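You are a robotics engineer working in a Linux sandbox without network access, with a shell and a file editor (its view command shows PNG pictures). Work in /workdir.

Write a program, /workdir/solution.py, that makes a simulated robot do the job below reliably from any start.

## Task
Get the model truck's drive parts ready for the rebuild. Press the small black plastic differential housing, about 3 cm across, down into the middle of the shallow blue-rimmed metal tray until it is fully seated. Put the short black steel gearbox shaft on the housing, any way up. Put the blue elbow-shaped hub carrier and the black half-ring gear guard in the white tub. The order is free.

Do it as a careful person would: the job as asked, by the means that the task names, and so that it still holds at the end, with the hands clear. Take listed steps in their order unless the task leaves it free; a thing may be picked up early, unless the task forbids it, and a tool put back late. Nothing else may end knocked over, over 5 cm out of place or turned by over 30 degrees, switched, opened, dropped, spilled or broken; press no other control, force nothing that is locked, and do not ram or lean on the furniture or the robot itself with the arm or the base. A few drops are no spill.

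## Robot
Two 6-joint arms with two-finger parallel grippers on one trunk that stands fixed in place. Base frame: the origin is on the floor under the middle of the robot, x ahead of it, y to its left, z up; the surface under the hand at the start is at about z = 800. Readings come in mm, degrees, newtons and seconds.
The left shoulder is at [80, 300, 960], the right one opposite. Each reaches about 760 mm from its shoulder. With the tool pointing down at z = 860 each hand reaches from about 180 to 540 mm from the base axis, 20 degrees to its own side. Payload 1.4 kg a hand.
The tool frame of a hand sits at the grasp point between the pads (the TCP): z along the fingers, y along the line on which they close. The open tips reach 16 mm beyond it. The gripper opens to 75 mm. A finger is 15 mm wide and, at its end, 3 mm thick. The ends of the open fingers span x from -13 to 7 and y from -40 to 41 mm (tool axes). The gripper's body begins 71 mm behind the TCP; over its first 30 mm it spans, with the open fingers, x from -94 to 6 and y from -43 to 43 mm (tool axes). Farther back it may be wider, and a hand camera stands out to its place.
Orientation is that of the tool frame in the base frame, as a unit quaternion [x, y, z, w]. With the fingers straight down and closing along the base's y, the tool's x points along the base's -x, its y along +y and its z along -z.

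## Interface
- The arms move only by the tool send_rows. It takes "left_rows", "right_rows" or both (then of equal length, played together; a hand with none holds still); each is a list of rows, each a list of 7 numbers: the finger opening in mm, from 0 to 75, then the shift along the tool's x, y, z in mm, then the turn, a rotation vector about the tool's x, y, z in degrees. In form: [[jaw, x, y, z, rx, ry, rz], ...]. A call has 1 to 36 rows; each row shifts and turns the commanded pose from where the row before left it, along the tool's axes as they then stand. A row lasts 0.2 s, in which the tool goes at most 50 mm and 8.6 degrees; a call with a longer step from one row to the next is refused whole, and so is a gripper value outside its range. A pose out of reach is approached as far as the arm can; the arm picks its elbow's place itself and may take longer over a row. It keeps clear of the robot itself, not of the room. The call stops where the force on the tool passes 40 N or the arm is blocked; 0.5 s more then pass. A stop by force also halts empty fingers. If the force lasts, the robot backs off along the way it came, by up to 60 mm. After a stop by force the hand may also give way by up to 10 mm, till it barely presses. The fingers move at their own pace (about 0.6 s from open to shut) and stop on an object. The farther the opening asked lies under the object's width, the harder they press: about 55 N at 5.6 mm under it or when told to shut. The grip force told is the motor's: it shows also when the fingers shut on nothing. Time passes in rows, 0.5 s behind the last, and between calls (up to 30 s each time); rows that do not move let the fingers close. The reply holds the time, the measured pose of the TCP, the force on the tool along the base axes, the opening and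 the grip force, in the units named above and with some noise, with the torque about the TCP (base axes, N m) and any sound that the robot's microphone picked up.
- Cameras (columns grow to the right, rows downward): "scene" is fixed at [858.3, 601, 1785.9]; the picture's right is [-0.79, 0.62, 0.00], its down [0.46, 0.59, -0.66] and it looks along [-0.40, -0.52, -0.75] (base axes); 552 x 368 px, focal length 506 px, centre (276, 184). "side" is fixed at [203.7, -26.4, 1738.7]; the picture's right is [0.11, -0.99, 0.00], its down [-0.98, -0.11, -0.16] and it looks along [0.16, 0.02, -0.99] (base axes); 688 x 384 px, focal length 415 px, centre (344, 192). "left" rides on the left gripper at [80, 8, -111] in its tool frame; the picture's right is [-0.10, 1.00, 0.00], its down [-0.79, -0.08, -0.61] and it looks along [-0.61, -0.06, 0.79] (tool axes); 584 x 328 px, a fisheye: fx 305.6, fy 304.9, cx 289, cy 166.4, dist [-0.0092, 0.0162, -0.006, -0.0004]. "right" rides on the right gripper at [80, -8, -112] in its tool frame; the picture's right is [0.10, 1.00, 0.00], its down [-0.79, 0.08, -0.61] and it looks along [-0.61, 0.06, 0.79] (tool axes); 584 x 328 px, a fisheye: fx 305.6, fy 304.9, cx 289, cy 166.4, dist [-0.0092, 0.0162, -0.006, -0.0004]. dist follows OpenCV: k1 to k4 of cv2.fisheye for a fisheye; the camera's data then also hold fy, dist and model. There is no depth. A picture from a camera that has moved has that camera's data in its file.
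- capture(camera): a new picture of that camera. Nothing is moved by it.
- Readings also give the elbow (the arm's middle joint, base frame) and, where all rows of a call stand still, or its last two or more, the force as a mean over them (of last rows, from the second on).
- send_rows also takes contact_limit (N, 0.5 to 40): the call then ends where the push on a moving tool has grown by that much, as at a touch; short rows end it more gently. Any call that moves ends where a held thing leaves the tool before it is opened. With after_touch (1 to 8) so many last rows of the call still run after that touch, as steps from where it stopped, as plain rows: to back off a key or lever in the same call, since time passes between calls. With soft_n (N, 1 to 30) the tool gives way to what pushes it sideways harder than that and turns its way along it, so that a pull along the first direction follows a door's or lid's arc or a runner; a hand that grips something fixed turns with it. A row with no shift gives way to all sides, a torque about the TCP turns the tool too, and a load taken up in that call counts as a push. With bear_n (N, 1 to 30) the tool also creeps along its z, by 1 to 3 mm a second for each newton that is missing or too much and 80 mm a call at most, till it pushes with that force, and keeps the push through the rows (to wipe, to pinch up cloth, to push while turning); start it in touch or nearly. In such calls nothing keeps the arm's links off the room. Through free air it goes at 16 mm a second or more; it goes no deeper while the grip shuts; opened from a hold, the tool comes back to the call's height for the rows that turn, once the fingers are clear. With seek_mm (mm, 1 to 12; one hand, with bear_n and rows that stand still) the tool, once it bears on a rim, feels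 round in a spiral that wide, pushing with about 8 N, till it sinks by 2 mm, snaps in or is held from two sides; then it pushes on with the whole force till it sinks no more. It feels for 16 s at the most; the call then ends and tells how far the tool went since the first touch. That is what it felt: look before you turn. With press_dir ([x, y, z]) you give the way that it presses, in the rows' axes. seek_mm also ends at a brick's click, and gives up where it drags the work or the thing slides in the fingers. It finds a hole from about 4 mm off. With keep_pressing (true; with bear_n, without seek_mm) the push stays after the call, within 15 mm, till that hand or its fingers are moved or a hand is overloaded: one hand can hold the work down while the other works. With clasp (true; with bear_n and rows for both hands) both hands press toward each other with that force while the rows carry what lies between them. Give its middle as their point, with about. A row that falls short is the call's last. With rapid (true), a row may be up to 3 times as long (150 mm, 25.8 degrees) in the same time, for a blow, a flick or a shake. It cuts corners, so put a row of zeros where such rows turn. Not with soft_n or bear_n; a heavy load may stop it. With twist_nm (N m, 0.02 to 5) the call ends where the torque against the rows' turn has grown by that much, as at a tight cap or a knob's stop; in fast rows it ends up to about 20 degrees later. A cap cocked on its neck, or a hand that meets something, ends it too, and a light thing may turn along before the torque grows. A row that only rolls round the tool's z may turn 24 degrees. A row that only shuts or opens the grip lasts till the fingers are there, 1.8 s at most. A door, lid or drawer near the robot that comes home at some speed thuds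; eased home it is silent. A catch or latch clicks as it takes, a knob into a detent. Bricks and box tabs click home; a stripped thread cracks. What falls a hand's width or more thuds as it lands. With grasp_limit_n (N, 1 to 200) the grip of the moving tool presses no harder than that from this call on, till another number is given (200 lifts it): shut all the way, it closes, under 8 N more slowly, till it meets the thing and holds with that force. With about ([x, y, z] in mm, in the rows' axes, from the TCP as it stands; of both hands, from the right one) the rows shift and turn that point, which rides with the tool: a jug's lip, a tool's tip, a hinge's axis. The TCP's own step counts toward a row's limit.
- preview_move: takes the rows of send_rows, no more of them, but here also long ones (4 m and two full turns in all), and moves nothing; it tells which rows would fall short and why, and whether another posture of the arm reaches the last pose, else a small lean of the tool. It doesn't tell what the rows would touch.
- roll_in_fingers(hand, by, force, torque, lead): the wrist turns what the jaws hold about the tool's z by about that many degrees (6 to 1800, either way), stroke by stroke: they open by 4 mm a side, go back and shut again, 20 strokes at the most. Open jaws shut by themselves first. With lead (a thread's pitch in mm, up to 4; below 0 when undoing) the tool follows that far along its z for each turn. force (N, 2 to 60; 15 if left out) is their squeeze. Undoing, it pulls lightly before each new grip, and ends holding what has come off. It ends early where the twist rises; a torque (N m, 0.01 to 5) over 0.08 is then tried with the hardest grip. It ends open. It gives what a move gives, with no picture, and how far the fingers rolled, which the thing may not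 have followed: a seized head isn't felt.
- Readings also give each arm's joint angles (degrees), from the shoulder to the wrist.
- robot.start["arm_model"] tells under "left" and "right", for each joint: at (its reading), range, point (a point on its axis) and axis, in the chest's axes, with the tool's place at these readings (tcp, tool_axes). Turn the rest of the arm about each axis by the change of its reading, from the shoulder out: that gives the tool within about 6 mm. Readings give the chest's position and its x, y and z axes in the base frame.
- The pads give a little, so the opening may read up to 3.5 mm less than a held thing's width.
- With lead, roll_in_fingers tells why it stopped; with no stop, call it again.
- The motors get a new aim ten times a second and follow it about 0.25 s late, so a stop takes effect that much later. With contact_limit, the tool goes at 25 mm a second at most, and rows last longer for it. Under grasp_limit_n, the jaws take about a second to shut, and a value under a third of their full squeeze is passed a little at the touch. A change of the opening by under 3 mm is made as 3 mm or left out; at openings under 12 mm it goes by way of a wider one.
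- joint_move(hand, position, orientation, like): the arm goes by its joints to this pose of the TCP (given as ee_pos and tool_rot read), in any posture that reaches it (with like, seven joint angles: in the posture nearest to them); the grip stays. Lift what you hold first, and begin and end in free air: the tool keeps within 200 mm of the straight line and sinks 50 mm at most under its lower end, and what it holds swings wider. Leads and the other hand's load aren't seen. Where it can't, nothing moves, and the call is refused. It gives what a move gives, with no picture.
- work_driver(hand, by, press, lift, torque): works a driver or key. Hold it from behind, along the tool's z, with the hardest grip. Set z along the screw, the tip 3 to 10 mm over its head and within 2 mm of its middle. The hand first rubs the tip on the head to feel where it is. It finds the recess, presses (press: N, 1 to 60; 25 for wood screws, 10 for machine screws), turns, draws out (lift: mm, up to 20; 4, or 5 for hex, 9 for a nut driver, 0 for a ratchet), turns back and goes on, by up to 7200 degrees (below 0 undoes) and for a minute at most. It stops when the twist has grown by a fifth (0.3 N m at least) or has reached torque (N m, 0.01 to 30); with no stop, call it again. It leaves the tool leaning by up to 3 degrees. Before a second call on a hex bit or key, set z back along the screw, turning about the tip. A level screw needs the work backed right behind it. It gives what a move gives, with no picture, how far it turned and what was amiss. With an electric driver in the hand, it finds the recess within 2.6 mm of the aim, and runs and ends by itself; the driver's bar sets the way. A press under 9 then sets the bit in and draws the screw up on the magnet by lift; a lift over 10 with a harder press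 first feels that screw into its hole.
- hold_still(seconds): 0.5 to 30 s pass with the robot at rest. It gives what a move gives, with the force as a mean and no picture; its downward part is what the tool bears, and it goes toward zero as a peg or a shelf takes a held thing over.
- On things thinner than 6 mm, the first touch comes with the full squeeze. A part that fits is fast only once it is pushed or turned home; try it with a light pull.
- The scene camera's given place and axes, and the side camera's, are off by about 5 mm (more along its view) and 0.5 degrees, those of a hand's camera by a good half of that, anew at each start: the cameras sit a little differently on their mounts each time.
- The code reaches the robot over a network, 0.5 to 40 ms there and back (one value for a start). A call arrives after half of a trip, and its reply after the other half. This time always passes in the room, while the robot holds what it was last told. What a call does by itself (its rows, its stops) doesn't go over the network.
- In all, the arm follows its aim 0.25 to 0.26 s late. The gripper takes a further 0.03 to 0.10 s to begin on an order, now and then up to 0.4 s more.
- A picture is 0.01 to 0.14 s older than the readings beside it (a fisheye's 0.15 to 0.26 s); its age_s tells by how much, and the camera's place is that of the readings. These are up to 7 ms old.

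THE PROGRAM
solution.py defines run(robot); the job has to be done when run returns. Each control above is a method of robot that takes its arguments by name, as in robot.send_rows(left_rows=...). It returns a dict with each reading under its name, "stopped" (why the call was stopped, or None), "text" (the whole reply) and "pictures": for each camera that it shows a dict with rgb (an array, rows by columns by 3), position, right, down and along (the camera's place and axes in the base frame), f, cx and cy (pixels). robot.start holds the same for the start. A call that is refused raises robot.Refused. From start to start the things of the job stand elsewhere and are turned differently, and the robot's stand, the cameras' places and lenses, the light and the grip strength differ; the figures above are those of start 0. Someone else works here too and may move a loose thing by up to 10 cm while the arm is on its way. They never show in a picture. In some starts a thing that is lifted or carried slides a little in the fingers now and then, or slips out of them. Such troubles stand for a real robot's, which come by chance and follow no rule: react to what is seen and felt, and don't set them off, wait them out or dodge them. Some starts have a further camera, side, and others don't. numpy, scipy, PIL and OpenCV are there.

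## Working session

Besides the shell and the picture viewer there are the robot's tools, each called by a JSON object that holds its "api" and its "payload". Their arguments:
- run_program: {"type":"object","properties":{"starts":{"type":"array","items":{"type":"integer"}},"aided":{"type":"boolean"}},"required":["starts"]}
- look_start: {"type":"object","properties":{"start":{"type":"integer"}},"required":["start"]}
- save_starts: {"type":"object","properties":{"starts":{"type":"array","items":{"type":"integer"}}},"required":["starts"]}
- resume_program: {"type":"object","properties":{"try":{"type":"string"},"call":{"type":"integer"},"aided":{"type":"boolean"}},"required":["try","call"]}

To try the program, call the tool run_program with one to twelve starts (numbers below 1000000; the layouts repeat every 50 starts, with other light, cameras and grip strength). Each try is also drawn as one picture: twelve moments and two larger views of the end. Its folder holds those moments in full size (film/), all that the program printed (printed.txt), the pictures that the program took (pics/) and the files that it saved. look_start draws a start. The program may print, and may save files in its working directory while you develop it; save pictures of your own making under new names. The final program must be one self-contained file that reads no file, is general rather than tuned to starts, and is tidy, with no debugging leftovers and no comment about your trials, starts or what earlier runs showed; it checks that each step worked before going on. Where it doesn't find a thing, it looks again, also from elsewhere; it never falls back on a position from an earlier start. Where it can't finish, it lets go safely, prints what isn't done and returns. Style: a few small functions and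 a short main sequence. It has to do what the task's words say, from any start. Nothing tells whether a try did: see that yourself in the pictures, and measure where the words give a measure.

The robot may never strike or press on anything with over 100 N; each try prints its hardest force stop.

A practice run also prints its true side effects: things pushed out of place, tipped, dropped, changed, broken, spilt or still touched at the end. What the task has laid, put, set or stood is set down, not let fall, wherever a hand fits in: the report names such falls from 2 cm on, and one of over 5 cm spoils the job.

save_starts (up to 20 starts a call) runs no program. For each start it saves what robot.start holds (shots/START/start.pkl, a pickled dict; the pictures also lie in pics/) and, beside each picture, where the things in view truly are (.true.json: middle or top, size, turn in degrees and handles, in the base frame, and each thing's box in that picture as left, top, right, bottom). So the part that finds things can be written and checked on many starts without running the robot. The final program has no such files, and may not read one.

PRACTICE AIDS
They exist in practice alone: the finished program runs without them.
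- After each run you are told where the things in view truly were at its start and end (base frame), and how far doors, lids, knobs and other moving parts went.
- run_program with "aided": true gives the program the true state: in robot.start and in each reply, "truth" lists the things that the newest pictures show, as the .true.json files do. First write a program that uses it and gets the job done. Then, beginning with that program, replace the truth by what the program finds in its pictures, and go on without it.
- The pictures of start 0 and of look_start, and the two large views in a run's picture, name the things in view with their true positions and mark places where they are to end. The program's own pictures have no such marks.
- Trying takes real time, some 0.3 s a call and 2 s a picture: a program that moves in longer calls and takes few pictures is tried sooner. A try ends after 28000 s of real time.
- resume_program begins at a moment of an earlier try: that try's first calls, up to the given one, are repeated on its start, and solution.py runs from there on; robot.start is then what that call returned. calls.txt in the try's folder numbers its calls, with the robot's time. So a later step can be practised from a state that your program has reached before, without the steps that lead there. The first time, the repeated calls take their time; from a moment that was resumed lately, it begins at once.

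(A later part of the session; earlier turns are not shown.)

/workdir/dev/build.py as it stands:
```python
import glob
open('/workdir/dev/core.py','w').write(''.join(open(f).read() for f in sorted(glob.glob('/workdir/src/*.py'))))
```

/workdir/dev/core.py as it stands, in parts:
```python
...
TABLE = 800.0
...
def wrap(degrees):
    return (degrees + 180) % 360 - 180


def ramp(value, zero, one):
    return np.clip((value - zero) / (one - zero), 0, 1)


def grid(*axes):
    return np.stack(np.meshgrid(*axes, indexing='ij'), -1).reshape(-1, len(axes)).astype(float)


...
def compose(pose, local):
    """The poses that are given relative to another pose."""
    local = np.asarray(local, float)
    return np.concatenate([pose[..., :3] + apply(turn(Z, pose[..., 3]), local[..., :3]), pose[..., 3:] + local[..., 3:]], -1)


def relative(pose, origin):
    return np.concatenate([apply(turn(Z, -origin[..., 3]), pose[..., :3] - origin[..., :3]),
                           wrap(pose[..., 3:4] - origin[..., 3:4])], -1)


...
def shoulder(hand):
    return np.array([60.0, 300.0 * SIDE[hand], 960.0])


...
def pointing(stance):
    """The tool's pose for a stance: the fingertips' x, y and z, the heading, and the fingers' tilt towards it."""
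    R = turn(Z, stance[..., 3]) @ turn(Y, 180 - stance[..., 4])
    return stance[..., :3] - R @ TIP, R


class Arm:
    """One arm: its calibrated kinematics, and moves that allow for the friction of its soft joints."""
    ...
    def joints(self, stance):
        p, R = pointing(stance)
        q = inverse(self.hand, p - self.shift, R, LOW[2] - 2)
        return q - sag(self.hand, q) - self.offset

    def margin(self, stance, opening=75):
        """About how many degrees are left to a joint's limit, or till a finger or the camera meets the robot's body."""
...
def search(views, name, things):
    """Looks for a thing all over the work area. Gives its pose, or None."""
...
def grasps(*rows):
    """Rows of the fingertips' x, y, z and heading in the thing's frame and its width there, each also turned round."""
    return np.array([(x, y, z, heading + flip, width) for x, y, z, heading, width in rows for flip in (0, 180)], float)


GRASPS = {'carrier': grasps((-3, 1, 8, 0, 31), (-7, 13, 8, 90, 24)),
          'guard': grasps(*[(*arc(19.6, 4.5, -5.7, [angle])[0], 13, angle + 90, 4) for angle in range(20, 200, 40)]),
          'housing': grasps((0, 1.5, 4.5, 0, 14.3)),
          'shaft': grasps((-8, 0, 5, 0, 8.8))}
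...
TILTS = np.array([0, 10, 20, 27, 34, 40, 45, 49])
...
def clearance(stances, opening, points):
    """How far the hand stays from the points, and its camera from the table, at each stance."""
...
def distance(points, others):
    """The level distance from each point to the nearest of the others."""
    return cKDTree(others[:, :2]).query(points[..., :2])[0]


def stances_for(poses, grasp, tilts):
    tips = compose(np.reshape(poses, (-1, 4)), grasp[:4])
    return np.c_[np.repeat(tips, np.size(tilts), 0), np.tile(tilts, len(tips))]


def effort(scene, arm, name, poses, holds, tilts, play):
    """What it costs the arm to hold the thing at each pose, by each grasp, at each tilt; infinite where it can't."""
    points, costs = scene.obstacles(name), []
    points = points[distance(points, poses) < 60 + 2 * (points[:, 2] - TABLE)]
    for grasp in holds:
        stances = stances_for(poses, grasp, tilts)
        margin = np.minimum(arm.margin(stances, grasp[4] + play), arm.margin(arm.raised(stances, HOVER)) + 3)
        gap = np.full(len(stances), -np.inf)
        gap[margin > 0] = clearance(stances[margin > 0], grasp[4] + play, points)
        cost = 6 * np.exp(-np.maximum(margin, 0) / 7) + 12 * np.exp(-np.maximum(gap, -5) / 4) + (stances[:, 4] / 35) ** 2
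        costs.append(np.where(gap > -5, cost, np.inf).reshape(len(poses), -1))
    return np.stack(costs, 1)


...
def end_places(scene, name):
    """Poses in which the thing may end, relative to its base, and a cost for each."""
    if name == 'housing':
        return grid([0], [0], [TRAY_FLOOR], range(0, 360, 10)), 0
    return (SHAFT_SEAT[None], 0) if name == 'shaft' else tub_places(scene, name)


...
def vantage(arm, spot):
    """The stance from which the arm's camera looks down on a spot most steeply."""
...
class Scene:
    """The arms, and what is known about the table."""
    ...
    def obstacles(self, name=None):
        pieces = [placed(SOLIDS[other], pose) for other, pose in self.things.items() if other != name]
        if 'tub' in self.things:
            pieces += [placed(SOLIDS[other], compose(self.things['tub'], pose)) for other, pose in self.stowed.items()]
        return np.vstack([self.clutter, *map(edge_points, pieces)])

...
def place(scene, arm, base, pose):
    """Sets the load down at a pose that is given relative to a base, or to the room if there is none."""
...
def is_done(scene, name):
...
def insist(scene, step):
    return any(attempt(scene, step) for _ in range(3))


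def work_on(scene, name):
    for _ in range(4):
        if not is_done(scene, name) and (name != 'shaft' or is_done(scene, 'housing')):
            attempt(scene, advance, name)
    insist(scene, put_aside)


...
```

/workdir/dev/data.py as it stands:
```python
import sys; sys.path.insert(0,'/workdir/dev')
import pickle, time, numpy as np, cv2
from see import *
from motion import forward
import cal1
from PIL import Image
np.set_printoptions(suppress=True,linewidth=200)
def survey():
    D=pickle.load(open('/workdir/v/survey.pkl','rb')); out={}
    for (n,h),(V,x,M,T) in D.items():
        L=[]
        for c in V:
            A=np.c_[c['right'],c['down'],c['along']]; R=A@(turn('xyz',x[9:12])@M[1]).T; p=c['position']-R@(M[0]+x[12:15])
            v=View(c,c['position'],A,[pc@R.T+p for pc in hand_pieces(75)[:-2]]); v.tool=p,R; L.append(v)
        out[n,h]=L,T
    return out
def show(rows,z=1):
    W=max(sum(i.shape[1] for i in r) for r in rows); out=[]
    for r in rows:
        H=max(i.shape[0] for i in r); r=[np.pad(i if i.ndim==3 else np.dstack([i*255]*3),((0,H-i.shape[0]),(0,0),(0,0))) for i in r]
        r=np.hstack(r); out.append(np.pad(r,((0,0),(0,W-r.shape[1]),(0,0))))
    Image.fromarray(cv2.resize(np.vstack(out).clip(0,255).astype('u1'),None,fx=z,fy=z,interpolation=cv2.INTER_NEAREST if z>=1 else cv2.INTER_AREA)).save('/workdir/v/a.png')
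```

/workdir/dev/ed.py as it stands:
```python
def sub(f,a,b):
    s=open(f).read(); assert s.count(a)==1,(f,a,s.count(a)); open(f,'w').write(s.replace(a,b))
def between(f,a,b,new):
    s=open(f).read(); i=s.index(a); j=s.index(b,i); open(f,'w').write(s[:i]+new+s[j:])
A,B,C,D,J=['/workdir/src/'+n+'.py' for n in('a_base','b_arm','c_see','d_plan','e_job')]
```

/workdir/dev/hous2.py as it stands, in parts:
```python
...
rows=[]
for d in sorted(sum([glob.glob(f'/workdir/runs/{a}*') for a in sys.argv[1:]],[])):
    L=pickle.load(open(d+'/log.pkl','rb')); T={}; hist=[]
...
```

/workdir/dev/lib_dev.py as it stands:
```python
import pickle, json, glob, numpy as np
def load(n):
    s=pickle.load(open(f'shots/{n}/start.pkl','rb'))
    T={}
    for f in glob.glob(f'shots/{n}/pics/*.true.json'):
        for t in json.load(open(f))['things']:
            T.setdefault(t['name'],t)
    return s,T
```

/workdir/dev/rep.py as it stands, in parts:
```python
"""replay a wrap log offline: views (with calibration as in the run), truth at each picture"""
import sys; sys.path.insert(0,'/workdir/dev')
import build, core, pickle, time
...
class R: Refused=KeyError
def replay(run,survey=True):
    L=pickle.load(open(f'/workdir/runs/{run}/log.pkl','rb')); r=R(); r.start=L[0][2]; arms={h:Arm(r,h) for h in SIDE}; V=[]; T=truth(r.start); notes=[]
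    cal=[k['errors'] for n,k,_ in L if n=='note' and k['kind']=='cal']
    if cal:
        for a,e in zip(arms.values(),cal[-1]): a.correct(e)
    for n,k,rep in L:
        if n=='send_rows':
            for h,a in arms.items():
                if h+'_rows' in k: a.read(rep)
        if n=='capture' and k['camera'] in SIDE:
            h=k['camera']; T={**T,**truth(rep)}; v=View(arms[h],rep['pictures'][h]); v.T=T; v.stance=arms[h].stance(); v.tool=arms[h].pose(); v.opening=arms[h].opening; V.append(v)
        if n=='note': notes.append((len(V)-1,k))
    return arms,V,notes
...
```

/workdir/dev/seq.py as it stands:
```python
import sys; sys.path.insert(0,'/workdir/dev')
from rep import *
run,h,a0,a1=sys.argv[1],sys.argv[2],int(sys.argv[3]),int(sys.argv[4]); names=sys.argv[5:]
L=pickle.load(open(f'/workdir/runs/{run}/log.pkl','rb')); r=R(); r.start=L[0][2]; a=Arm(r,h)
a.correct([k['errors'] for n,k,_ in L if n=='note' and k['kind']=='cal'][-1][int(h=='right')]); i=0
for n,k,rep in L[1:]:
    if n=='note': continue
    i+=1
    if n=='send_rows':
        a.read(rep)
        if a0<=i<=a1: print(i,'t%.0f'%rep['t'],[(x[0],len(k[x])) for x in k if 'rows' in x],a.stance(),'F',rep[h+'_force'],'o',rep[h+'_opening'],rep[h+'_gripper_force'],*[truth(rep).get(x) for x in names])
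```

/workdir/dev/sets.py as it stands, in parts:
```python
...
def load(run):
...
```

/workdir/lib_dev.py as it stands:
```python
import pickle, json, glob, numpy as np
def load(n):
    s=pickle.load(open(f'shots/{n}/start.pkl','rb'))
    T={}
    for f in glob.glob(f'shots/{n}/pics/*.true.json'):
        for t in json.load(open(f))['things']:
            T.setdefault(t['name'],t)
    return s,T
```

View /tmp/x.png

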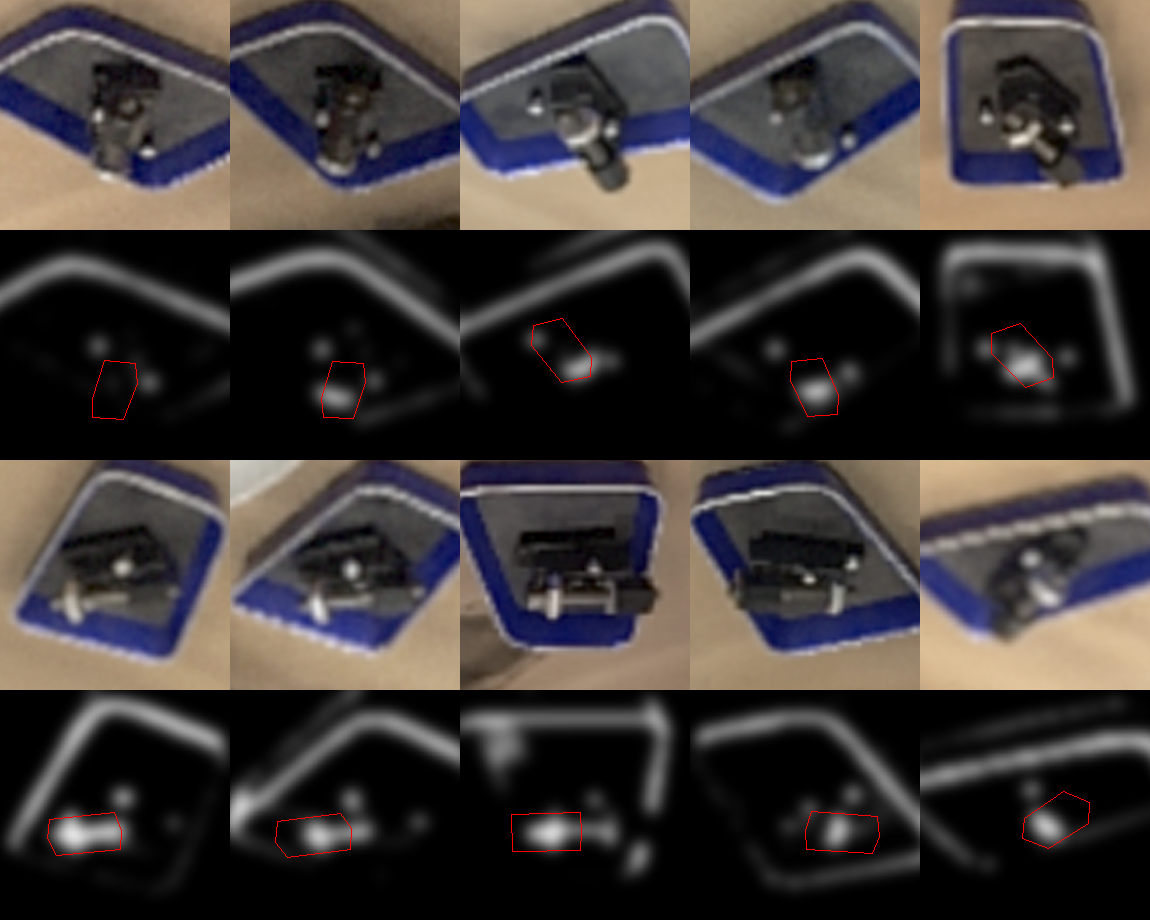

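```bash
cd /workdir; cat > dev/mk_shaftset.py <<'E'
from rep import *
import glob,os
f='/workdir/v/shaftset.pkl'; S=pickle.load(open(f,'rb')) if os.path.exists(f) else {}
for d in sorted(sum([glob.glob(f'/workdir/runs/{a}*') for a in sys.argv[1:]],[])):
    run=d.split('/')[-1]; arms,V,N=replay(run)
    for n,(i,k) in enumerate(N):
        if k['kind']=='shaft': th=k['things']; kind='on'
        elif k['kind']=='refit' and k['name']=='housing' and 'tray' in k['things'] and np.hypot(*(k['pose']-k['things']['tray'])[:2])<15: th={**k['things'],'housing':k['pose']}; kind='off'
        else: continue
        T=V[i].T; rel=relative(T['shaft'][:4],T['housing'][:4])
        if kind=='on' and not (rel[2]>7 and np.hypot(*rel[:2])<12): kind='fell'
        S[run,i]=(kind,V[i-1:i+1],th,rel)
pickle.dump(S,open(f,'wb')); print(Counter(v[0] for v in S.values()))
E
cd dev; python mk_shaftset.py 035 036 037; ls -la ../v/shaftset.pkl
```

```text
Counter({'off': 28, 'on': 25})
-rw-r--r-- 1 agent agent 548424293 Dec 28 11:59 ../v/shaftset.pkl
```

```bash
cd /workdir; python dev/seq.py 037_start27 right 141 162 housing tray | cut -c1-200; grep -n "land" runs/037_start27/trace.txt | sed -n 8,16p; grep -h " land" runs/037_start{27,30,33,35}/trace.txt | head -0; python dev/seq.py 037_start30 left 62 72 guard | cut -c1-200
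```

```text
142 t299 [('r', 13)] [610.4 -17.  898.1  42.5  40.4] F [3.7, 2.1, 1.7] o 14.5 11.3 [ 609.  -14.  894. -136.    3.] [625. -10. 800. 162.   0.]
143 t300 [('r', 4)] [611.7 -17.5 878.7  42.4  40.1] F [-1.7, -0.5, 1.4] o 14.5 11.4 [ 610.  -15.  874. -136.    3.] [625. -10. 800. 162.   0.]
145 t303 [('r', 13)] [622.2 -13.3 845.3  42.9  40.7] F [-2.8, -0.8, 0.8] o 14.5 11.1 [ 621.  -11.  841. -135.    3.] [625. -10. 800. 162.   0.]
147 t306 [('r', 10)] [620.3 -14.8 816.9  42.4  38.9] F [-7.4, -4.3, -0.3] o 14.5 10.9 [ 620.  -13.  812. -136.    4.] [625. -10. 800. 162.   0.]
149 t308 [('r', 7)] [621.8 -13.9 807.9  42.   38.7] F [1.8, 0.2, 1.3] o 14.5 10.8 [ 621.  -12.  803. -137.    4.] [625. -10. 800. 163.   0.]
151 t310 [('r', 8)] [624.  -11.4 805.6  41.6  39.4] F [-12.4, -6.2, 1.6] o 14.5 10.8 [ 624.   -9.  802. -137.    3.] [626. -10. 800. 163.   0.]
152 t312 [('r', 8)] [620.1 -12.2 806.6  41.6  38.4] F [-0.5, -0.7, -0.2] o 14.5 11.3 [ 620.  -10.  802. -137.    4.] [625. -10. 800. 163.   0.]
153 t315 [('r', 9)] [626.7  -8.7 805.6  41.8  40. ] F [-5.6, -1.7, 1.9] o 14.5 11.1 [ 626.   -6.  802. -137.    3.] [631.  -6. 800. 163.   0.]
154 t317 [('r', 8)] [623.6 -10.4 806.7  41.6  39.3] F [7.0, 3.4, -2.0] o 14.5 10.6 [ 623.   -8.  802. -137.    4.] [631.  -7. 800. 163.   0.]
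155 t318 [('r', 5)] [626.6  -9.8 805.9  41.7  40.1] F [-1.7, 0.1, 2.0] o 14.5 11.2 [ 626.   -7.  802. -137.    3.] [633.  -6. 800. 164.   0.]
156 t320 [('r', 5)] [629.4  -9.  805.6  41.7  41.2] F [3.5, 1.3, 4.4] o 14.5 11.6 [ 629.   -6.  802. -137.    3.] [636.  -4. 800. 164.   0.]
157 t322 [('r', 8)] [627.9 -10.  803.2  41.9  40.6] F [-3.5, -0.7, 9.6] o 14.5 11.0 [ 629.   -6.  802. -137.    3.] [636.  -4. 800. 164.   0.]
158 t323 [('r', 5)] [629.6  -8.5 804.9  41.9  41.1] F [-12.6, -5.3, 2.2] o 14.5 11.6 [ 630.   -6.  802. -137.    3.] [636.  -4. 800. 164.   0.]
159 t325 [('r', 3)] [630.3  -9.2 805.4  41.6  41.1] F [-3.7, -0.9, 3.7] o 22.6 0.0 [ 630.   -7.  802. -136.    0.] [636.  -5. 800. 165.   0.]
160 t327 [('r', 8)] [621.9 -10.9 808.9  42.2  39.8] F [-1.8, 0.5, -2.0] o 22.6 0.0 [ 626.   -9.  802. -138.    0.] [633.  -7. 800. 164.   0.]
161 t330 [('r', 12)] [541.  -52.4 894.3  27.4  28.2] F [5.8, 2.3, 1.1] o 22.6 0.1 [ 625.   -9.  802. -142.    0.] [632.  -9. 800. 164.   0.]
162 t331 [('r', 3)] [539.  -53.  893.5  27.2  27.7] F [6.7, 2.6, 0.3] o 75.0 0.0 [ 625.   -9.  802. -142.    0.] [632.  -9. 800. 164.   0.]
25:c90 p31  land [1.9 0.8 2.1]
33:c108 p35  land [ 0.3  0.6 -0.3]
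39:c118 p38  land [ 0.4 -0.7  1.3]
49:c138 p44  land [0.7 0.3 1.1]
57:c151 p49  land [-3.5 -1.5 -2.2]
58:c153 p49  land [-0.8  1.2 -2.1]
59:c155 p49  land [-0.8  0.1 -1.9]
72:c181 p57  land [ 0.1 -0.4  0.3]
80:c195 p62  land [-1.8 -1.3 -0.3]
63 t133 [('l', 15)] [442.5   3.2 862.   19.9  45. ] F [-1.1, 2.8, 0.7] o 4.7 17.8 [442. -19. 843.  87.   4.]
64 t135 [('l', 7)] [440.2   5.5 841.5  19.9  44.7] F [-1.3, 2.1, 1.1] o 4.7 18.3 [440. -17. 823.  87.   3.]
65 t136 [('l', 3)] [441.3   3.9 823.3  20.   44.7] F [0.2, 0.7, 1.9] o 4.7 18.2 [441. -18. 805.  87.   3.]
66 t139 [('l', 12)] [442.5   3.4 817.6  19.9  45.5] F [-1.0, 1.5, 4.1] o 4.7 18.0 [443. -19. 800.  87.   3.]
67 t141 [('l', 6)] [443.4   3.  817.3  20.   45.7] F [-3.3, 3.2, 4.4] o 4.7 17.7 [444. -19. 799.  87.   3.]
68 t143 [('l', 6)] [443.6   2.5 817.4  20.   45.6] F [-2.2, 2.8, 2.9] o 4.7 17.3 [444. -20. 799.  88.   3.]
69 t144 [('l', 6)] [443.7   2.6 817.1  20.   45.6] F [-0.8, -0.8, 6.0] o 4.7 17.2 [444. -20. 799.  88.   3.]
70 t146 [('l', 6)] [443.8   2.6 817.1  20.1  45.6] F [-0.5, -2.7, 6.3] o 4.7 17.6 [444. -20. 799.  88.   3.]
71 t147 [('l', 3)] [443.3   3.1 814.3  20.2  45.5] F [-0.5, -1.3, 4.0] o 12.5 0.2 [446. -20. 800.  86.   0.]
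72 t150 [('l', 10)] [441.3   7.3 825.6  20.3  44.7] F [-0.6, -0.4, -1.7] o 12.5 0.0 [444. -16. 800.  88.   0.]
```

```bash
cd /workdir; cat > /tmp/a.py <<'E'
import sys; sys.path.insert(0,'/workdir/dev')
from rep import *
run='037_start27'
arms,V,N=replay(run)
L=pickle.load(open(f'/workdir/runs/{run}/log.pkl','rb')); r=R(); r.start=L[0][2]
sc=Scene(r); sc.arms=list(arms.values()); k=[k for _,k in N if k['kind']=='survey'][0]; sc.things=dict(k['things']); sc.clutter=k['clutter']
del sc.things['guard'],sc.things['carrier']
ends,_=end_places(sc,'housing'); P=compose(sc.things['tray'],ends)
for a in sc.arms:
    print(a.hand,a.offset,a.shift)
    take=effort(sc,a,'housing',sc.things['housing'][None],GRASPS['housing'],TILTS,16)[0]; print('take',take)
    home=effort(sc,a,'housing',P,GRASPS['housing'],TILTS,8); print('home',home.min(0))
    for t in (5,6,7):
        i=home[:,1,t].argmin(); st=stances_for(P[i],GRASPS['housing'][1],TILTS[t]); print(TILTS[t],st,a.joints(st),clearance(st,22,sc.obstacles('housing')))
E
python /tmp/a.py
```

```text
left [-0.5  0.2  0.5  1.6  1.6 -0.8] [ 9.7 -1.   2.8]
take [[3.5 0.8 0.6 0.8 1.  1.4 1.9 5.2]
 [3.  5.3 inf inf inf inf inf inf]]
home [[inf inf inf inf inf 7.8 7.5 8.4]
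 [inf inf inf inf inf 6.5 7.2 8.3]]
40 [[ 623.5  -11.5  806.5 1042.3   40. ]] [[-27.6  25.   33.4  39.   -7.9   8.2]] [3.7]
45 [[ 623.7  -11.6  806.5 1052.3   45. ]] [[-29.   30.5  47.1  25.5  -0.3  -0.5]] [3.2]
49 [[ 623.7  -11.6  806.5 1052.3   49. ]] [[-29.1  33.2  55.   16.3  -0.1  -0.4]] [2.6]
right [ 0.5 -0.1  0.2 -3.2 -2.4  2.7] [-11.3   1.6   8.9]
take [[inf inf inf inf inf inf inf inf]
 [inf inf 0.8 0.7 1.  1.3 1.9 5.2]]
home [[ inf  inf  inf  inf  inf  6.6  7.7  8.7]
 [ inf  inf  inf  inf  inf  7.7  8.9 11.2]]
40 [[625.4 -11.4 806.5 762.3  40. ]] [[ 23.7  19.3  22.9  49.5  14.  -16.7]] [3.8]
45 [[625.4 -11.4 806.5 762.3  45. ]] [[ 23.3  26.   39.1  35.3  15.5 -16. ]] [2.1]
49 [[625.2 -11.6 806.5 752.3  49. ]] [[24.8 30.5 50.9 22.7  7.7 -7.2]] [1.2]
```

```bash
cd /workdir; cat >> /tmp/a.py <<'E'
pts=sc.obstacles('housing'); pts=pts[distance(pts,P)<200]
for st in ([625.4,-11.4,806.5,762.3,40],[625.4,-11.4,806.5,762.3,45]):
    g=np.array([clearance(np.array([st]),22,p[None])[0] for p in pts]); o=np.argsort(g)[:4]; print(g[o],pts[o],relative(np.c_[pts[o],np.zeros(4)],sc.things['tray']))
print(sc.things['tray'])
E
python /tmp/a.py | tail -15
```

```text
[3.8 3.9 5.3 5.5] [[629.3 -34.4 813. ]
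 [624.4 -32.6 813. ]
 [612.8 -86.3 867. ]
 [631.  -33.7 809.5]] [[ -12.    21.5   13.  -162.3]
 [  -6.8   21.3   13.  -162.3]
 [ -12.1   75.9   67.  -162.3]
 [ -13.5   20.3    9.5 -162.3]]
[2.1 2.5 3.1 3.2] [[612.8 -86.3 867. ]
 [624.4 -32.6 813. ]
 [606.7 -84.1 867. ]
 [608.  -85.8 867. ]] [[ -12.1   75.9   67.  -162.3]
 [  -6.8   21.3   13.  -162.3]
 [  -5.6   75.7   67.  -162.3]
 [  -7.4   76.9   67.  -162.3]]
[624.4 -10.3 800.  522.3]
```

```bash
cd /workdir; cat > /tmp/a.py <<'E'
import sys; sys.path.insert(0,'/workdir/dev')
from rep import *
from lib_dev import load
st,_=load(0); r=R(); r.start=st; a=Arm(r,'left')
def van2(arm,spot,U=30):
    x, y = spot[:2] - shoulder(arm.hand)[:2]
    stances = grid(range(-200, 61, 13), range(-120, 121, 20), [105], range(-90, 91, 15), (0, 10, 20, 30, 40))
    stances[:, :4] = compose(np.r_[spot[:2], TABLE, np.degrees(np.arctan2(y, x))], stances[:, :4])
    p, R = pointing(stances)
    sight = np.r_[spot[:2], TABLE] - p - R @ arm.lens
    sight /= np.linalg.norm(sight, axis=1, keepdims=True)
    right, down, _ = (sight[:, None] @ R @ arm.lens_axes)[:, 0].T
    cost = sight[:, Z] + (right / (U/20)) ** 2 + (2*(down + 0.25)) ** 2 + ramp(arm.margin(stances), 12, -20)*3
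    return stances[cost.argmin()]
def show_(arm,s,spot):
    p,R=pointing(s); v=np.r_[spot[:2],TABLE]-p-R@arm.lens; d=np.linalg.norm(v); c=v@R@arm.lens_axes
    return f'{s} el {np.degrees(np.arcsin(-v[2]/d)):.0f} d {d:.0f} u {np.degrees(np.arctan2(c[0],c[2])):.0f} v {np.degrees(np.arctan2(c[1],c[2])):.0f} m {arm.margin(s):.0f}'
for spot in ([230,30],[400,0],[520,30],[560,0],[625,0],[660,0],[560,-150],[600,-200],[690,-130],[600,150]):
    spot=np.array(spot,float); t0=time.time(); s=van2(a,spot); print(spot,show_(a,vantage(a,spot),spot),'|',show_(a,s,spot),'%.2f'%(time.time()-t0))
E
python /tmp/a.py
```

```text
[230.  30.] [223.1  41.  905.  -57.8   0. ] el 68 d 247 u 0 v -16 m 20 | [227.3  34.2 905.  -57.8   0. ] el 70 d 244 u 0 v -18 m 20 0.03
[400.   0.] [376.   21.2 905.  -41.4  10. ] el 59 d 251 u 0 v -16 m 22 | [376.8  20.5 905.   48.6   0. ] el 69 d 246 u -8 v -18 m 12 0.03
[520.  30.] [476.9  55.3 905.  -30.4  18. ] el 51 d 257 u 0 v -16 m 26 | [449.5  48.2 905.  -60.4  10. ] el 54 d 265 u 12 v -14 m 12 0.03
[560.   0.] [500.  36. 905. -31.  25.] el 44 d 268 u 0 v -16 m 34 | [511.1  29.3 905.  -31.   20. ] el 48 d 261 u 0 v -16 m 13 0.03
[625.   0.] [545.5  42.2 905.  -28.   30. ] el 38 d 280 u 0 v -16 m 29 | [563.2  32.8 905.  -13.   30. ] el 41 d 264 u -4 v -18 m 14 0.03
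[660.   0.] [552.7  53.7 905.  -26.6  30. ] el 35 d 304 u 1 v -12 m 29 | [574.1  42.9 905.  -26.6  30. ] el 38 d 285 u 1 v -15 m 12 0.03
[ 560. -150.] [470.8 -69.7 905.  -42.   30. ] el 35 d 304 u 1 v -12 m 28 | [479.  -77.1 905.  -57.   30. ] el 36 d 293 u 6 v -14 m 18 0.03
[ 600. -200.] [453.2 -64.1 905.  -42.8  30. ] el 28 d 373 u 2 v -5 m 36 | [ 510.5 -117.1  905.   -42.8   40. ] el 30 d 302 u 0 v -17 m 19 0.03
[ 690. -130.] [524.8 -17.3 905.  -34.3  30. ] el 28 d 373 u 2 v -5 m 21 | [567.8 -46.6 905.  -34.3  40. ] el 28 d 325 u 1 v -15 m 19 0.03
[600. 150.] [551.8 163.4 905.  -15.5  18. ] el 51 d 257 u 0 v -16 m 18 | [557.6 161.8 905.   -0.5  20. ] el 51 d 252 u -3 v -18 m 19 0.03
```

```bash
cd /workdir; grep -l "left the tool\|slipped" runs/*/trace.txt; for f in $(grep -l "left the tool\|slipped" runs/*/trace.txt); do echo == $f; grep -B3 -A3 "slipped" $f | cut -c1-170; done; python dev/seq.py 037_start28 left 133 138 housing | cut -c1-200
```

```text
runs/030_start7/trace.txt
runs/030_start8/trace.txt
runs/030_start9/trace.txt
runs/037_start28/trace.txt
== runs/030_start7/trace.txt
c133 p44  land [-0.2 -0.3  1.4]
c134 p44  gripped 15.0 [1.6 1. ] [ 1.3 -2.   0.   2. ] tilt 2
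  ! 135 stopped in row 5 (right hand): the held thing left the tool; the commanded pose is now the measured one stopped in row 5 (right hand): the held thing left the too
right arm: the housing has slipped out
c142 p46 search housing 0.15 [393.8 143.2 800.  418.4] err [-1.2  0.2  0.   0.4] tilt 0
c142 p46 PLAN housing 3.7 left [ 0.   1.5  5.   0.  14.3] 27 tray [ 0.  0.  2. 80.]
c145 p47  refit housing s 0.14 err [-0.3 -0.1  0.   0.7] tilt 0
== runs/030_start8/trace.txt
c85 p32  gripped 25.8 [-1.7 -1. ] [-0.7 -0.9  0.  -0.5] tilt 0
  ! 86 stopped in row 5 (right hand): the held thing left the tool; the commanded pose is now the measured one stopped in row 5 (right hand): the held thing left the tool
right arm: stopped in row 5 (right hand): the held thing left the tool; the commanded pose is now the measured one
right arm: the carrier has slipped out
c94 p34 search carrier 0.18 [324.1 -81.  800.   70.5] err [ 0.1 -1.   0.   0.5] tilt 0
c94 p34 PLAN carrier 5.1 right [-3.  1.  8.  0. 31.] 10 tub [-12.   6.  18. 340.]
c98 p35  refit carrier s 0.13 err [-1.2  1.4  0.  -2.5] tilt 0
== runs/030_start9/trace.txt
c164 p56 search tray 0.25 None 
  ! 165 stopped in row 4 (left hand): the held thing left the tool; the commanded pose is now the measured one heard: thud, thud stopped in row 4 (left hand): the held th
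right arm: stopped in row 4 (left hand): the held thing left the tool; the commanded pose is now the measured one
left arm: the housing has slipped out
c176 p59 search tray 0.16 [626.4  31.3 800.   56. ] err [-1.6  0.3  0.  -0. ] tilt 0
c176 p59 search housing 0.30 None 
c188 p65 search housing 0.30 None 
== runs/037_start28/trace.txt
c134 p44  land [-0.5  0.2  1.1]
c135 p44  gripped b109 14.2 [-0.5  2. ] [ 0.9  0.5 -1.4  1.5] tilt 4
  ! 136 stopped in row 4 (left hand): the held thing left the tool; the commanded pose is now the measured one stopped in row 4 (left hand): the held thing left the tool;
left arm: the housing has slipped out
c142 p46 search housing 0.08 [431.9 105.8 800.  331. ] err [-1.1  0.8  0.   0. ] tilt 0
c142 p46 PLAN housing 8.2 left [ 0.   1.5  4.5  0.  14.3] 34 tray [  0.   0.   2. 250.]
c145 p47  refit housing s 0.12 err [-1.  -0.3 -0.   0.8] tilt 0
134 t294 [('l', 11)] [422.7 108.3 806.  -27.5  34. ] F [-0.2, 0.4, 4.1] o 29.9 0.1 [424. 107. 800. -28.   0.]
135 t296 [('l', 3)] [424.2 106.6 806.9 -27.5  34.5] F [-1.2, 0.7, 3.2] o 14.2 8.9 [425. 105. 799. -26.   4.]
136 t298 [('l', 5)] [423.7 107.7 831.3 -27.4  34.7] F [0.2, -0.3, -1.5] o 0.0 12.4 [433. 105. 800. -29.   0.]
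137 t300 [('l', 9)] [424.6 107.1 880.8 -27.5  34.5] F [0.7, 0.1, -2.4] o 0.0 12.6 [433. 105. 800. -29.   0.]
138 t303 [('l', 10)] [396.9  88.7 910.5 -32.2  10.6] F [-3.9, 2.2, -1.9] o 0.0 11.9 [433. 105. 800. -29.   0.]
```

```bash
cd /workdir; cat > /tmp/e.py <<'E'
import sys; sys.path.insert(0,'/workdir/dev')
from ed import *
sub(D,"          'housing': grasps((0, 1.5, 4.5, 0, 14.3)),","          'housing': np.array([(4, 1.5, 4.5, 0, 14.3), (0, 1.5, 4.5, 180, 14.3)]),")
sub(D,"cost = 6 * np.exp(-np.maximum(margin, 0) / 7)","cost = 11 * np.exp(-np.maximum(margin, 0) / 7)")
E
python /tmp/e.py
cat > dev/faults.py <<'E'
"""fault injection for practice"""
import os, re, numpy as np, wrap, core
def number(): return int(re.search(r'start(\d+)',os.getcwd())[1])
def only(names):
    def main(robot):
        scene=core.Scene(robot); core.insist(scene,core.survey)
        for name in 2*names: core.work_on(scene,name)
        core.insist(scene,core.withdraw)
        for name in names: print(f'The {name} is', 'in its place.' if core.is_done(scene, name) else 'NOT in its place.')
    return main
def shaft_off(robot):
    """the first laying of the shaft goes wrong"""
    seat=core.SHAFT_SEAT.copy(); n=number(); place=core.place
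    off=[(0,6.5,0,0),(0,-6.5,0,0),(3,7,0,15),(-3,-7,0,-15),(11,0,0,0),(-7,0,0,0)][n%6]; state=[0]
    def bad(scene,arm,base,pose):
        if base=='housing' and not state[0]: state[0]=1; pose=pose+off; print('FAULT',off)
        place(scene,arm,base,pose)
    core.place=bad
    try: wrap.run(robot,only(('housing','shaft')))
    finally: core.place=place
E
cat > solution.py <<'E'
import sys; sys.path.insert(0,'/workdir/dev')
from faults import shaft_off as run
E
```

```text
(no output)
```

{"api": "run_program", "payload": {"starts": [24,25,26,29,34,39], "aided": true}}

```text
start 24: the program ran to its end; ended at 760 s after 379 calls; force stops 0; side effects: none; picture: runs/038_start24/film.png
truly, at the start (base frame, mm): differential housing middle [435.0, 11.0, 806.0], turned -37.0 degrees; blue parts tray top [578.0, 23.0, 802.0], turned 55.0 degrees; gearbox shaft middle [291.0, -68.0, 805.0], turned 155.0 degrees; blue hub carrier middle [347.0, -29.0, 808.0], turned 100.0 degrees; screw tub middle [565.0, -147.0, 834.0], turned 177.0 degrees; gear guard middle [511.0, 161.0, 810.0], turned -62.0 degrees; 8 mm socket screw middle [565.0, 324.0, 804.0], turned -90.0 degrees; swollen battery pack middle [575.0, -300.0, 815.0], turned -85.0 degrees; wire offcut middle [580.0, 265.0, 804.0], turned -90.0 degrees; front right wheel hub middle [567.0, 409.0, 854.0], turned to 0.0 degrees (shut 0.0, open 360.0); wire offcut middle [620.0, 246.0, 804.0], turned -90.0 degrees; outer pack socket middle [626.0, 308.0, 806.0], turned -16.0 degrees; black battery lead middle [643.0, 386.0, 852.0]; red battery lead middle [649.0, 384.0, 853.0]; wire offcut middle [562.0, 511.0, 804.0], turned -90.0 degrees; slanted shim middle [675.0, 360.0, 804.0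], turned -108.0 degrees
truly, at the end (base frame, mm): differential housing middle [566.0, 8.0, 808.0], turned -30.0 degrees; blue parts tray top [582.0, 20.0, 802.0], turned 45.0 degrees; gearbox shaft middle [593.0, 15.0, 807.0], turned 55.0 degrees; blue hub carrier middle [347.0, -29.0, 808.0], turned 100.0 degrees; screw tub middle [565.0, -147.0, 834.0], turned 177.0 degrees; gear guard middle [511.0, 161.0, 810.0], turned -62.0 degrees; front right wheel hub middle [567.0, 409.0, 854.0], turned to 0.0 degrees (shut 0.0, open 360.0); swollen battery pack middle [575.0, -300.0, 815.0], turned -85.0 degrees; wire offcut middle [562.0, 511.0, 804.0], turned -90.0 degrees; wire offcut middle [580.0, 265.0, 804.0], turned -90.0 degrees; 12 mm socket screw middle [562.0, 567.0, 804.0], turned -90.0 degrees; black battery lead middle [643.0, 386.0, 852.0]; red battery lead middle [649.0, 384.0, 853.0]; black power lead middle [644.0, 484.0, 873.0]; outer pack socket middle [626.0, 308.0, 806.0], turned -16.0 degrees; bullet connector middle [602.0, 575.0, 859.0], turned -90.0 degrees
truly, parts that move: front right wheel hub turns from 0 (shut) to 360 (open) degrees: 0 at the start, 0 to 0 on the way, 0 at the end; steering wheel turns from -35 (shut) to 35 (open) degrees: -0 at the start, -0 to -0 on the way, -0 at the end; transmitter power switch slides from 0 (shut) to 8 (open) mm: 0 at the start, 0 to 0 on the way, 0 at the end; outer battery door turns from 0 (shut) to 90 (open) degrees: 90 at the start, 90 to 90 on the way, 90 at the end; throttle trigger slides from 0 (shut) to 12 (open) mm: -0 at the start, -0 to -0 on the way, -0 at the end

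start 25: the program ran to its end; ended at 826 s after 416 calls; force stops 0; side effects: none; picture: runs/038_start25/film.png
truly, at the start (base frame, mm): differential housing middle [352.0, 171.0, 806.0], turned 137.0 degrees; blue parts tray top [615.0, 69.0, 802.0], turned 102.0 degrees; gearbox shaft middle [403.0, 101.0, 805.0], turned 76.0 degrees; blue hub carrier middle [358.0, -42.0, 808.0], turned 56.0 degrees; screw tub middle [571.0, -91.0, 834.0], turned -109.0 degrees; gear guard middle [621.0, 195.0, 810.0], turned 175.0 degrees; swollen battery pack middle [575.0, -250.0, 815.0], turned -85.0 degrees; wire offcut middle [580.0, 315.0, 804.0], turned -90.0 degrees; front right wheel hub middle [567.0, 459.0, 854.0], turned to 0.0 degrees (shut 0.0, open 360.0); outer pack socket middle [626.0, 358.0, 806.0], turned -16.0 degrees; black battery lead middle [643.0, 436.0, 852.0]; red battery lead middle [649.0, 434.0, 853.0]; slanted shim middle [675.0, 410.0, 804.0], turned -108.0 degrees; wide wedge shim middle [681.0, 393.0, 804.0], turned -90.0 degrees; open tin of tip tinner middle [695.0, -265.0, 805.0], turned -90.0 degrees; wire offcut middle [562.0, 561.0, 804.0], turned -90.0 degrees
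truly, at the end (base frame, mm): differential housing middle [619.0, 50.0, 808.0], turned -141.0 degrees; blue parts tray top [619.0, 72.0, 802.0], turned 103.0 degrees; gearbox shaft middle [600.0, 70.0, 813.0], turned -168.0 degrees; blue hub carrier middle [358.0, -42.0, 808.0], turned 56.0 degrees; screw tub middle [571.0, -91.0, 834.0], turned -109.0 degrees; gear guard middle [621.0, 195.0, 810.0], turned 175.0 degrees; front right wheel hub middle [567.0, 459.0, 854.0], turned to 0.0 degrees (shut 0.0, open 360.0); wire offcut middle [580.0, 315.0, 804.0], turned -90.0 degrees; swollen battery pack middle [575.0, -250.0, 815.0], turned -85.0 degrees; wire offcut middle [562.0, 561.0, 804.0], turned -90.0 degrees; outer pack socket middle [626.0, 358.0, 806.0], turned -16.0 degrees; black battery lead middle [643.0, 436.0, 852.0]; wire offcut middle [620.0, 296.0, 804.0], turned -90.0 degrees; red battery lead middle [649.0, 434.0, 853.0]; 12 mm socket screw middle [562.0, 617.0, 804.0], turned -90.0 degrees; black power lead middle [644.0, 534.0, 873.0]
truly, parts that move: front right wheel hub turns from 0 (shut) to 360 (open) degrees: 0 at the start, 0 to 0 on the way, 0 at the end; steering wheel turns from -35 (shut) to 35 (open) degrees: -0 at the start, -0 to -0 on the way, -0 at the end; transmitter power switch slides from 0 (shut) to 8 (open) mm: 0 at the start, 0 to 0 on the way, 0 at the end; throttle trigger slides from 0 (shut) to 12 (open) mm: -0 at the start, -0 to -0 on the way, -0 at the end; outer battery door turns from 0 (shut) to 90 (open) degrees: 90 at the start, 90 to 90 on the way, 90 at the end

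start 26: the program ran to its end; ended at 295 s after 166 calls; force stops 0; side effects: none; picture: runs/038_start26/film.png
truly, at the start (base frame, mm): differential housing middle [398.0, -20.0, 806.0], turned 21.0 degrees; blue parts tray top [625.0, 109.0, 802.0], turned 61.0 degrees; gearbox shaft middle [348.0, 35.0, 805.0], turned 126.0 degrees; blue hub carrier middle [459.0, -5.0, 808.0], turned 97.0 degrees; screw tub middle [532.0, -121.0, 834.0], turned 90.0 degrees; gear guard middle [533.0, 74.0, 810.0], turned 54.0 degrees; 8 mm socket screw middle [565.0, 324.0, 804.0], turned -90.0 degrees; swollen battery pack middle [575.0, -300.0, 815.0], turned -85.0 degrees; front right wheel hub middle [567.0, 409.0, 854.0], turned to 0.0 degrees (shut 0.0, open 360.0); wire offcut middle [580.0, 265.0, 804.0], turned -90.0 degrees; outer pack socket middle [626.0, 308.0, 806.0], turned -16.0 degrees; wire offcut middle [620.0, 246.0, 804.0], turned -90.0 degrees; black battery lead middle [643.0, 386.0, 852.0]; red battery lead middle [649.0, 384.0, 853.0]; wire offcut middle [562.0, 511.0, 804.0], turned -90.0 degrees; slanted shim middle [675.0, 360.0, 804.0], turned -108.0 degrees
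truly, at the end (base frame, mm): differential housing middle [627.0, 109.0, 810.0], turned -29.0 degrees; blue parts tray top [625.0, 109.0, 802.0], turned 61.0 degrees; gearbox shaft middle [620.0, 93.0, 807.0], turned -16.0 degrees; blue hub carrier middle [459.0, -5.0, 808.0], turned 97.0 degrees; screw tub middle [532.0, -121.0, 834.0], turned 90.0 degrees; gear guard middle [533.0, 74.0, 810.0], turned 54.0 degrees; front right wheel hub middle [567.0, 409.0, 854.0], turned to 0.0 degrees (shut 0.0, open 360.0); 8 mm socket screw middle [565.0, 324.0, 804.0], turned -90.0 degrees; swollen battery pack middle [575.0, -300.0, 815.0], turned -85.0 degrees; wire offcut middle [580.0, 265.0, 804.0], turned -90.0 degrees; black battery lead middle [643.0, 386.0, 852.0]; red battery lead middle [649.0, 384.0, 853.0]; black power lead middle [644.0, 484.0, 873.0]; outer pack socket middle [626.0, 308.0, 806.0], turned -16.0 degrees; red power lead middle [649.0, 477.0, 877.0]; front outer door latch middle [642.0, 497.0, 869.0], turned to 0.0 degrees (shut 0.0, open 90.0)
truly, parts that move: front right wheel hub turns from 0 (shut) to 360 (open) degrees: 0 at the start, 0 to 0 on the way, 0 at the end; steering wheel turns from -35 (shut) to 35 (open) degrees: -0 at the start, -0 to -0 on the way, -0 at the end; front outer door latch turns from 0 (shut) to 90 (open) degrees: 0 at the start, 0 to 0 on the way, 0 at the end; outer battery door turns from 0 (shut) to 90 (open) degrees: 90 at the start, 90 to 90 on the way, 90 at the end; throttle trigger slides from 0 (shut) to 12 (open) mm: -0 at the start, -0 to -0 on the way, -0 at the end; transmitter power switch slides from 0 (shut) to 8 (open) mm: 0 at the start, 0 to 0 on the way, 0 at the end

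start 29: the program ran to its end; ended at 1057 s after 504 calls; force stops 0; side effects: none; picture: runs/038_start29/film.png
truly, at the start (base frame, mm): differential housing middle [346.0, 71.0, 806.0], turned 176.0 degrees; blue parts tray top [542.0, 35.0, 802.0], turned 75.0 degrees; gearbox shaft middle [363.0, -56.0, 805.0], turned -135.0 degrees; blue hub carrier middle [233.0, 35.0, 808.0], turned -23.0 degrees; screw tub middle [483.0, -122.0, 834.0], turned -104.0 degrees; gear guard middle [546.0, 127.0, 810.0], turned 41.0 degrees; swollen battery pack middle [525.0, -300.0, 815.0], turned -85.0 degrees; 8 mm socket screw middle [515.0, 324.0, 804.0], turned -90.0 degrees; wire offcut middle [530.0, 265.0, 804.0], turned -90.0 degrees; outer pack socket middle [576.0, 308.0, 806.0], turned -16.0 degrees; wire offcut middle [570.0, 246.0, 804.0], turned -90.0 degrees; black battery lead middle [593.0, 386.0, 852.0]; red battery lead middle [599.0, 384.0, 853.0]; slanted shim middle [625.0, 360.0, 804.0], turned -108.0 degrees; wire offcut middle [512.0, 511.0, 804.0], turned -90.0 degrees; wide wedge shim middle [631.0, 343.0, 804.0], turned -90.0 degrees
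truly, at the end (base frame, mm): differential housing middle [544.0, 34.0, 808.0], turned -147.0 degrees; blue parts tray top [544.0, 35.0, 802.0], turned 75.0 degrees; gearbox shaft middle [547.0, 34.0, 817.0], turned 49.0 degrees; blue hub carrier middle [233.0, 35.0, 808.0], turned -23.0 degrees; screw tub middle [483.0, -122.0, 834.0], turned -104.0 degrees; gear guard middle [546.0, 127.0, 810.0], turned 41.0 degrees; front right wheel hub middle [517.0, 409.0, 854.0], turned to 0.0 degrees (shut 0.0, open 360.0); 8 mm socket screw middle [515.0, 324.0, 804.0], turned -90.0 degrees; swollen battery pack middle [525.0, -300.0, 815.0], turned -85.0 degrees; wire offcut middle [512.0, 511.0, 804.0], turned -90.0 degrees; wire offcut middle [530.0, 265.0, 804.0], turned -90.0 degrees; black battery lead middle [593.0, 386.0, 852.0]; 12 mm socket screw middle [512.0, 567.0, 804.0], turned -90.0 degrees; red battery lead middle [599.0, 384.0, 853.0]; black power lead middle [594.0, 484.0, 873.0]; red power lead middle [599.0, 477.0, 877.0]
truly, parts that move: front right wheel hub turns from 0 (shut) to 360 (open) degrees: 0 at the start, 0 to 0 on the way, 0 at the end; steering wheel turns from -35 (shut) to 35 (open) degrees: -0 at the start, -0 to -0 on the way, -0 at the end; transmitter power switch slides from 0 (shut) to 8 (open) mm: 0 at the start, 0 to 0 on the way, 0 at the end; outer battery door turns from 0 (shut) to 90 (open) degrees: 90 at the start, 90 to 90 on the way, 90 at the end; throttle trigger slides from 0 (shut) to 12 (open) mm: -0 at the start, -0 to -0 on the way, -0 at the end; front outer door latch turns from 0 (shut) to 90 (open) degrees: 0 at the start, 0 to 0 on the way, 0 at the end

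start 34: the program ran to its end; ended at 254 s after 140 calls; force stops 1, the hardest at 40 N; side effects: none; picture: runs/038_start34/film.png
truly, at the start (base frame, mm): differential housing middle [481.0, 165.0, 806.0], turned 93.0 degrees; blue parts tray top [521.0, -2.0, 802.0], turned 112.0 degrees; gearbox shaft middle [425.0, -178.0, 805.0], turned -139.0 degrees; blue hub carrier middle [318.0, -124.0, 808.0], turned 164.0 degrees; screw tub middle [534.0, -141.0, 834.0], turned -67.0 degrees; gear guard middle [585.0, 110.0, 810.0], turned -36.0 degrees; 8 mm socket screw middle [565.0, 324.0, 804.0], turned -90.0 degrees; swollen battery pack middle [575.0, -300.0, 815.0], turned -85.0 degrees; wire offcut middle [580.0, 265.0, 804.0], turned -90.0 degrees; wire offcut middle [620.0, 246.0, 804.0], turned -90.0 degrees; outer pack socket middle [626.0, 308.0, 806.0], turned -16.0 degrees; black battery lead middle [643.0, 386.0, 852.0]; red battery lead middle [649.0, 384.0, 853.0]; wire offcut middle [562.0, 511.0, 804.0], turned -90.0 degrees; slanted shim middle [675.0, 360.0, 804.0], turned -108.0 degrees; wide wedge shim middle [681.0, 343.0, 804.0], turned -90.0 degrees
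truly, at the end (base frame, mm): differential housing middle [521.0, -3.0, 808.0], turned 80.0 degrees; blue parts tray top [521.0, -2.0, 802.0], turned 112.0 degrees; gearbox shaft middle [524.0, -1.0, 819.0], turned -82.0 degrees; blue hub carrier middle [318.0, -124.0, 808.0], turned 164.0 degrees; screw tub middle [534.0, -141.0, 834.0], turned -67.0 degrees; gear guard middle [585.0, 110.0, 810.0], turned -36.0 degrees; swollen battery pack middle [575.0, -300.0, 815.0], turned -85.0 degrees; wire offcut middle [580.0, 265.0, 804.0], turned -90.0 degrees; black battery lead middle [643.0, 386.0, 852.0]; red battery lead middle [649.0, 384.0, 853.0]; black power lead middle [644.0, 484.0, 873.0]; red power lead middle [649.0, 477.0, 877.0]; outer pack socket middle [626.0, 308.0, 806.0], turned -16.0 degrees; outer battery door middle [616.0, 557.0, 818.0], turned to 90.0 degrees (shut 0.0, open 90.0); red power lead middle [657.0, 506.0, 884.0]; wire offcut middle [620.0, 246.0, 804.0], turned -90.0 degrees
truly, parts that move: front right wheel hub turns from 0 (shut) to 360 (open) degrees: 0 at the start, 0 to 0 on the way, 0 at the end; steering wheel turns from -35 (shut) to 35 (open) degrees: -0 at the start, -0 to -0 on the way, -0 at the end; transmitter power switch slides from 0 (shut) to 8 (open) mm: 0 at the start, 0 to 0 on the way, 0 at the end; throttle trigger slides from 0 (shut) to 12 (open) mm: -0 at the start, -0 to -0 on the way, -0 at the end; outer battery door turns from 0 (shut) to 90 (open) degrees: 90 at the start, 90 to 90 on the way, 90 at the end; front outer door latch turns from 0 (shut) to 90 (open) degrees: 0 at the start, 0 to 0 on the way, 0 at the end

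start 39: the program ran to its end; ended at 1016 s after 493 calls; force stops 0; side effects: none; picture: runs/038_start39/film.png
truly, at the start (base frame, mm): differential housing middle [368.0, 133.0, 806.0], turned -35.0 degrees; blue parts tray top [547.0, 25.0, 802.0], turned -1.0 degrees; gearbox shaft middle [410.0, 42.0, 805.0], turned -21.0 degrees; blue hub carrier middle [327.0, -111.0, 808.0], turned -128.0 degrees; screw tub middle [541.0, -125.0, 834.0], turned -118.0 degrees; gear guard middle [540.0, 171.0, 810.0], turned 161.0 degrees; swollen battery pack middle [575.0, -300.0, 815.0], turned -85.0 degrees; front right wheel hub middle [567.0, 409.0, 854.0], turned to 0.0 degrees (shut 0.0, open 360.0); wire offcut middle [580.0, 265.0, 804.0], turned -90.0 degrees; outer pack socket middle [626.0, 308.0, 806.0], turned -16.0 degrees; wire offcut middle [620.0, 246.0, 804.0], turned -90.0 degrees; balance plug middle [608.0, 438.0, 847.0], turned -90.0 degrees; black battery lead middle [643.0, 386.0, 852.0]; red battery lead middle [649.0, 384.0, 853.0]; wire offcut middle [562.0, 511.0, 804.0], turned -90.0 degrees; slanted shim middle [675.0, 360.0, 804.0], turned -108.0 degrees
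truly, at the end (base frame, mm): differential housing middle [556.0, 25.0, 808.0], turned -29.0 degrees; blue parts tray top [546.0, 25.0, 802.0], turned -1.0 degrees; gearbox shaft middle [544.0, 19.0, 812.0], turned -172.0 degrees; blue hub carrier middle [327.0, -111.0, 808.0], turned -128.0 degrees; screw tub middle [541.0, -125.0, 834.0], turned -118.0 degrees; gear guard middle [540.0, 171.0, 810.0], turned 161.0 degrees; front right wheel hub middle [567.0, 409.0, 854.0], turned to 0.0 degrees (shut 0.0, open 360.0); wire offcut middle [562.0, 511.0, 804.0], turned -90.0 degrees; swollen battery pack middle [575.0, -300.0, 815.0], turned -85.0 degrees; balance plug middle [608.0, 438.0, 847.0], turned -90.0 degrees; wire offcut middle [580.0, 265.0, 804.0], turned -90.0 degrees; 12 mm socket screw middle [562.0, 567.0, 804.0], turned -90.0 degrees; black battery lead middle [643.0, 386.0, 852.0]; red battery lead middle [649.0, 384.0, 853.0]; black power lead middle [644.0, 484.0, 873.0]; bullet connector middle [602.0, 575.0, 859.0], turned -90.0 degrees
truly, parts that move: front right wheel hub turns from 0 (shut) to 360 (open) degrees: 0 at the start, 0 to 0 on the way, 0 at the end; steering wheel turns from -35 (shut) to 35 (open) degrees: -0 at the start, -0 to -0 on the way, -0 at the end; transmitter power switch slides from 0 (shut) to 8 (open) mm: 0 at the start, 0 to 0 on the way, 0 at the end; front outer door latch turns from 0 (shut) to 90 (open) degrees: 0 at the start, 0 to 0 on the way, 0 at the end; outer battery door turns from 0 (shut) to 90 (open) degrees: 90 at the start, 90 to 90 on the way, 90 at the end; throttle trigger slides from 0 (shut) to 12 (open) mm: -0 at the start, -0 to -0 on the way, -0 at the end
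```

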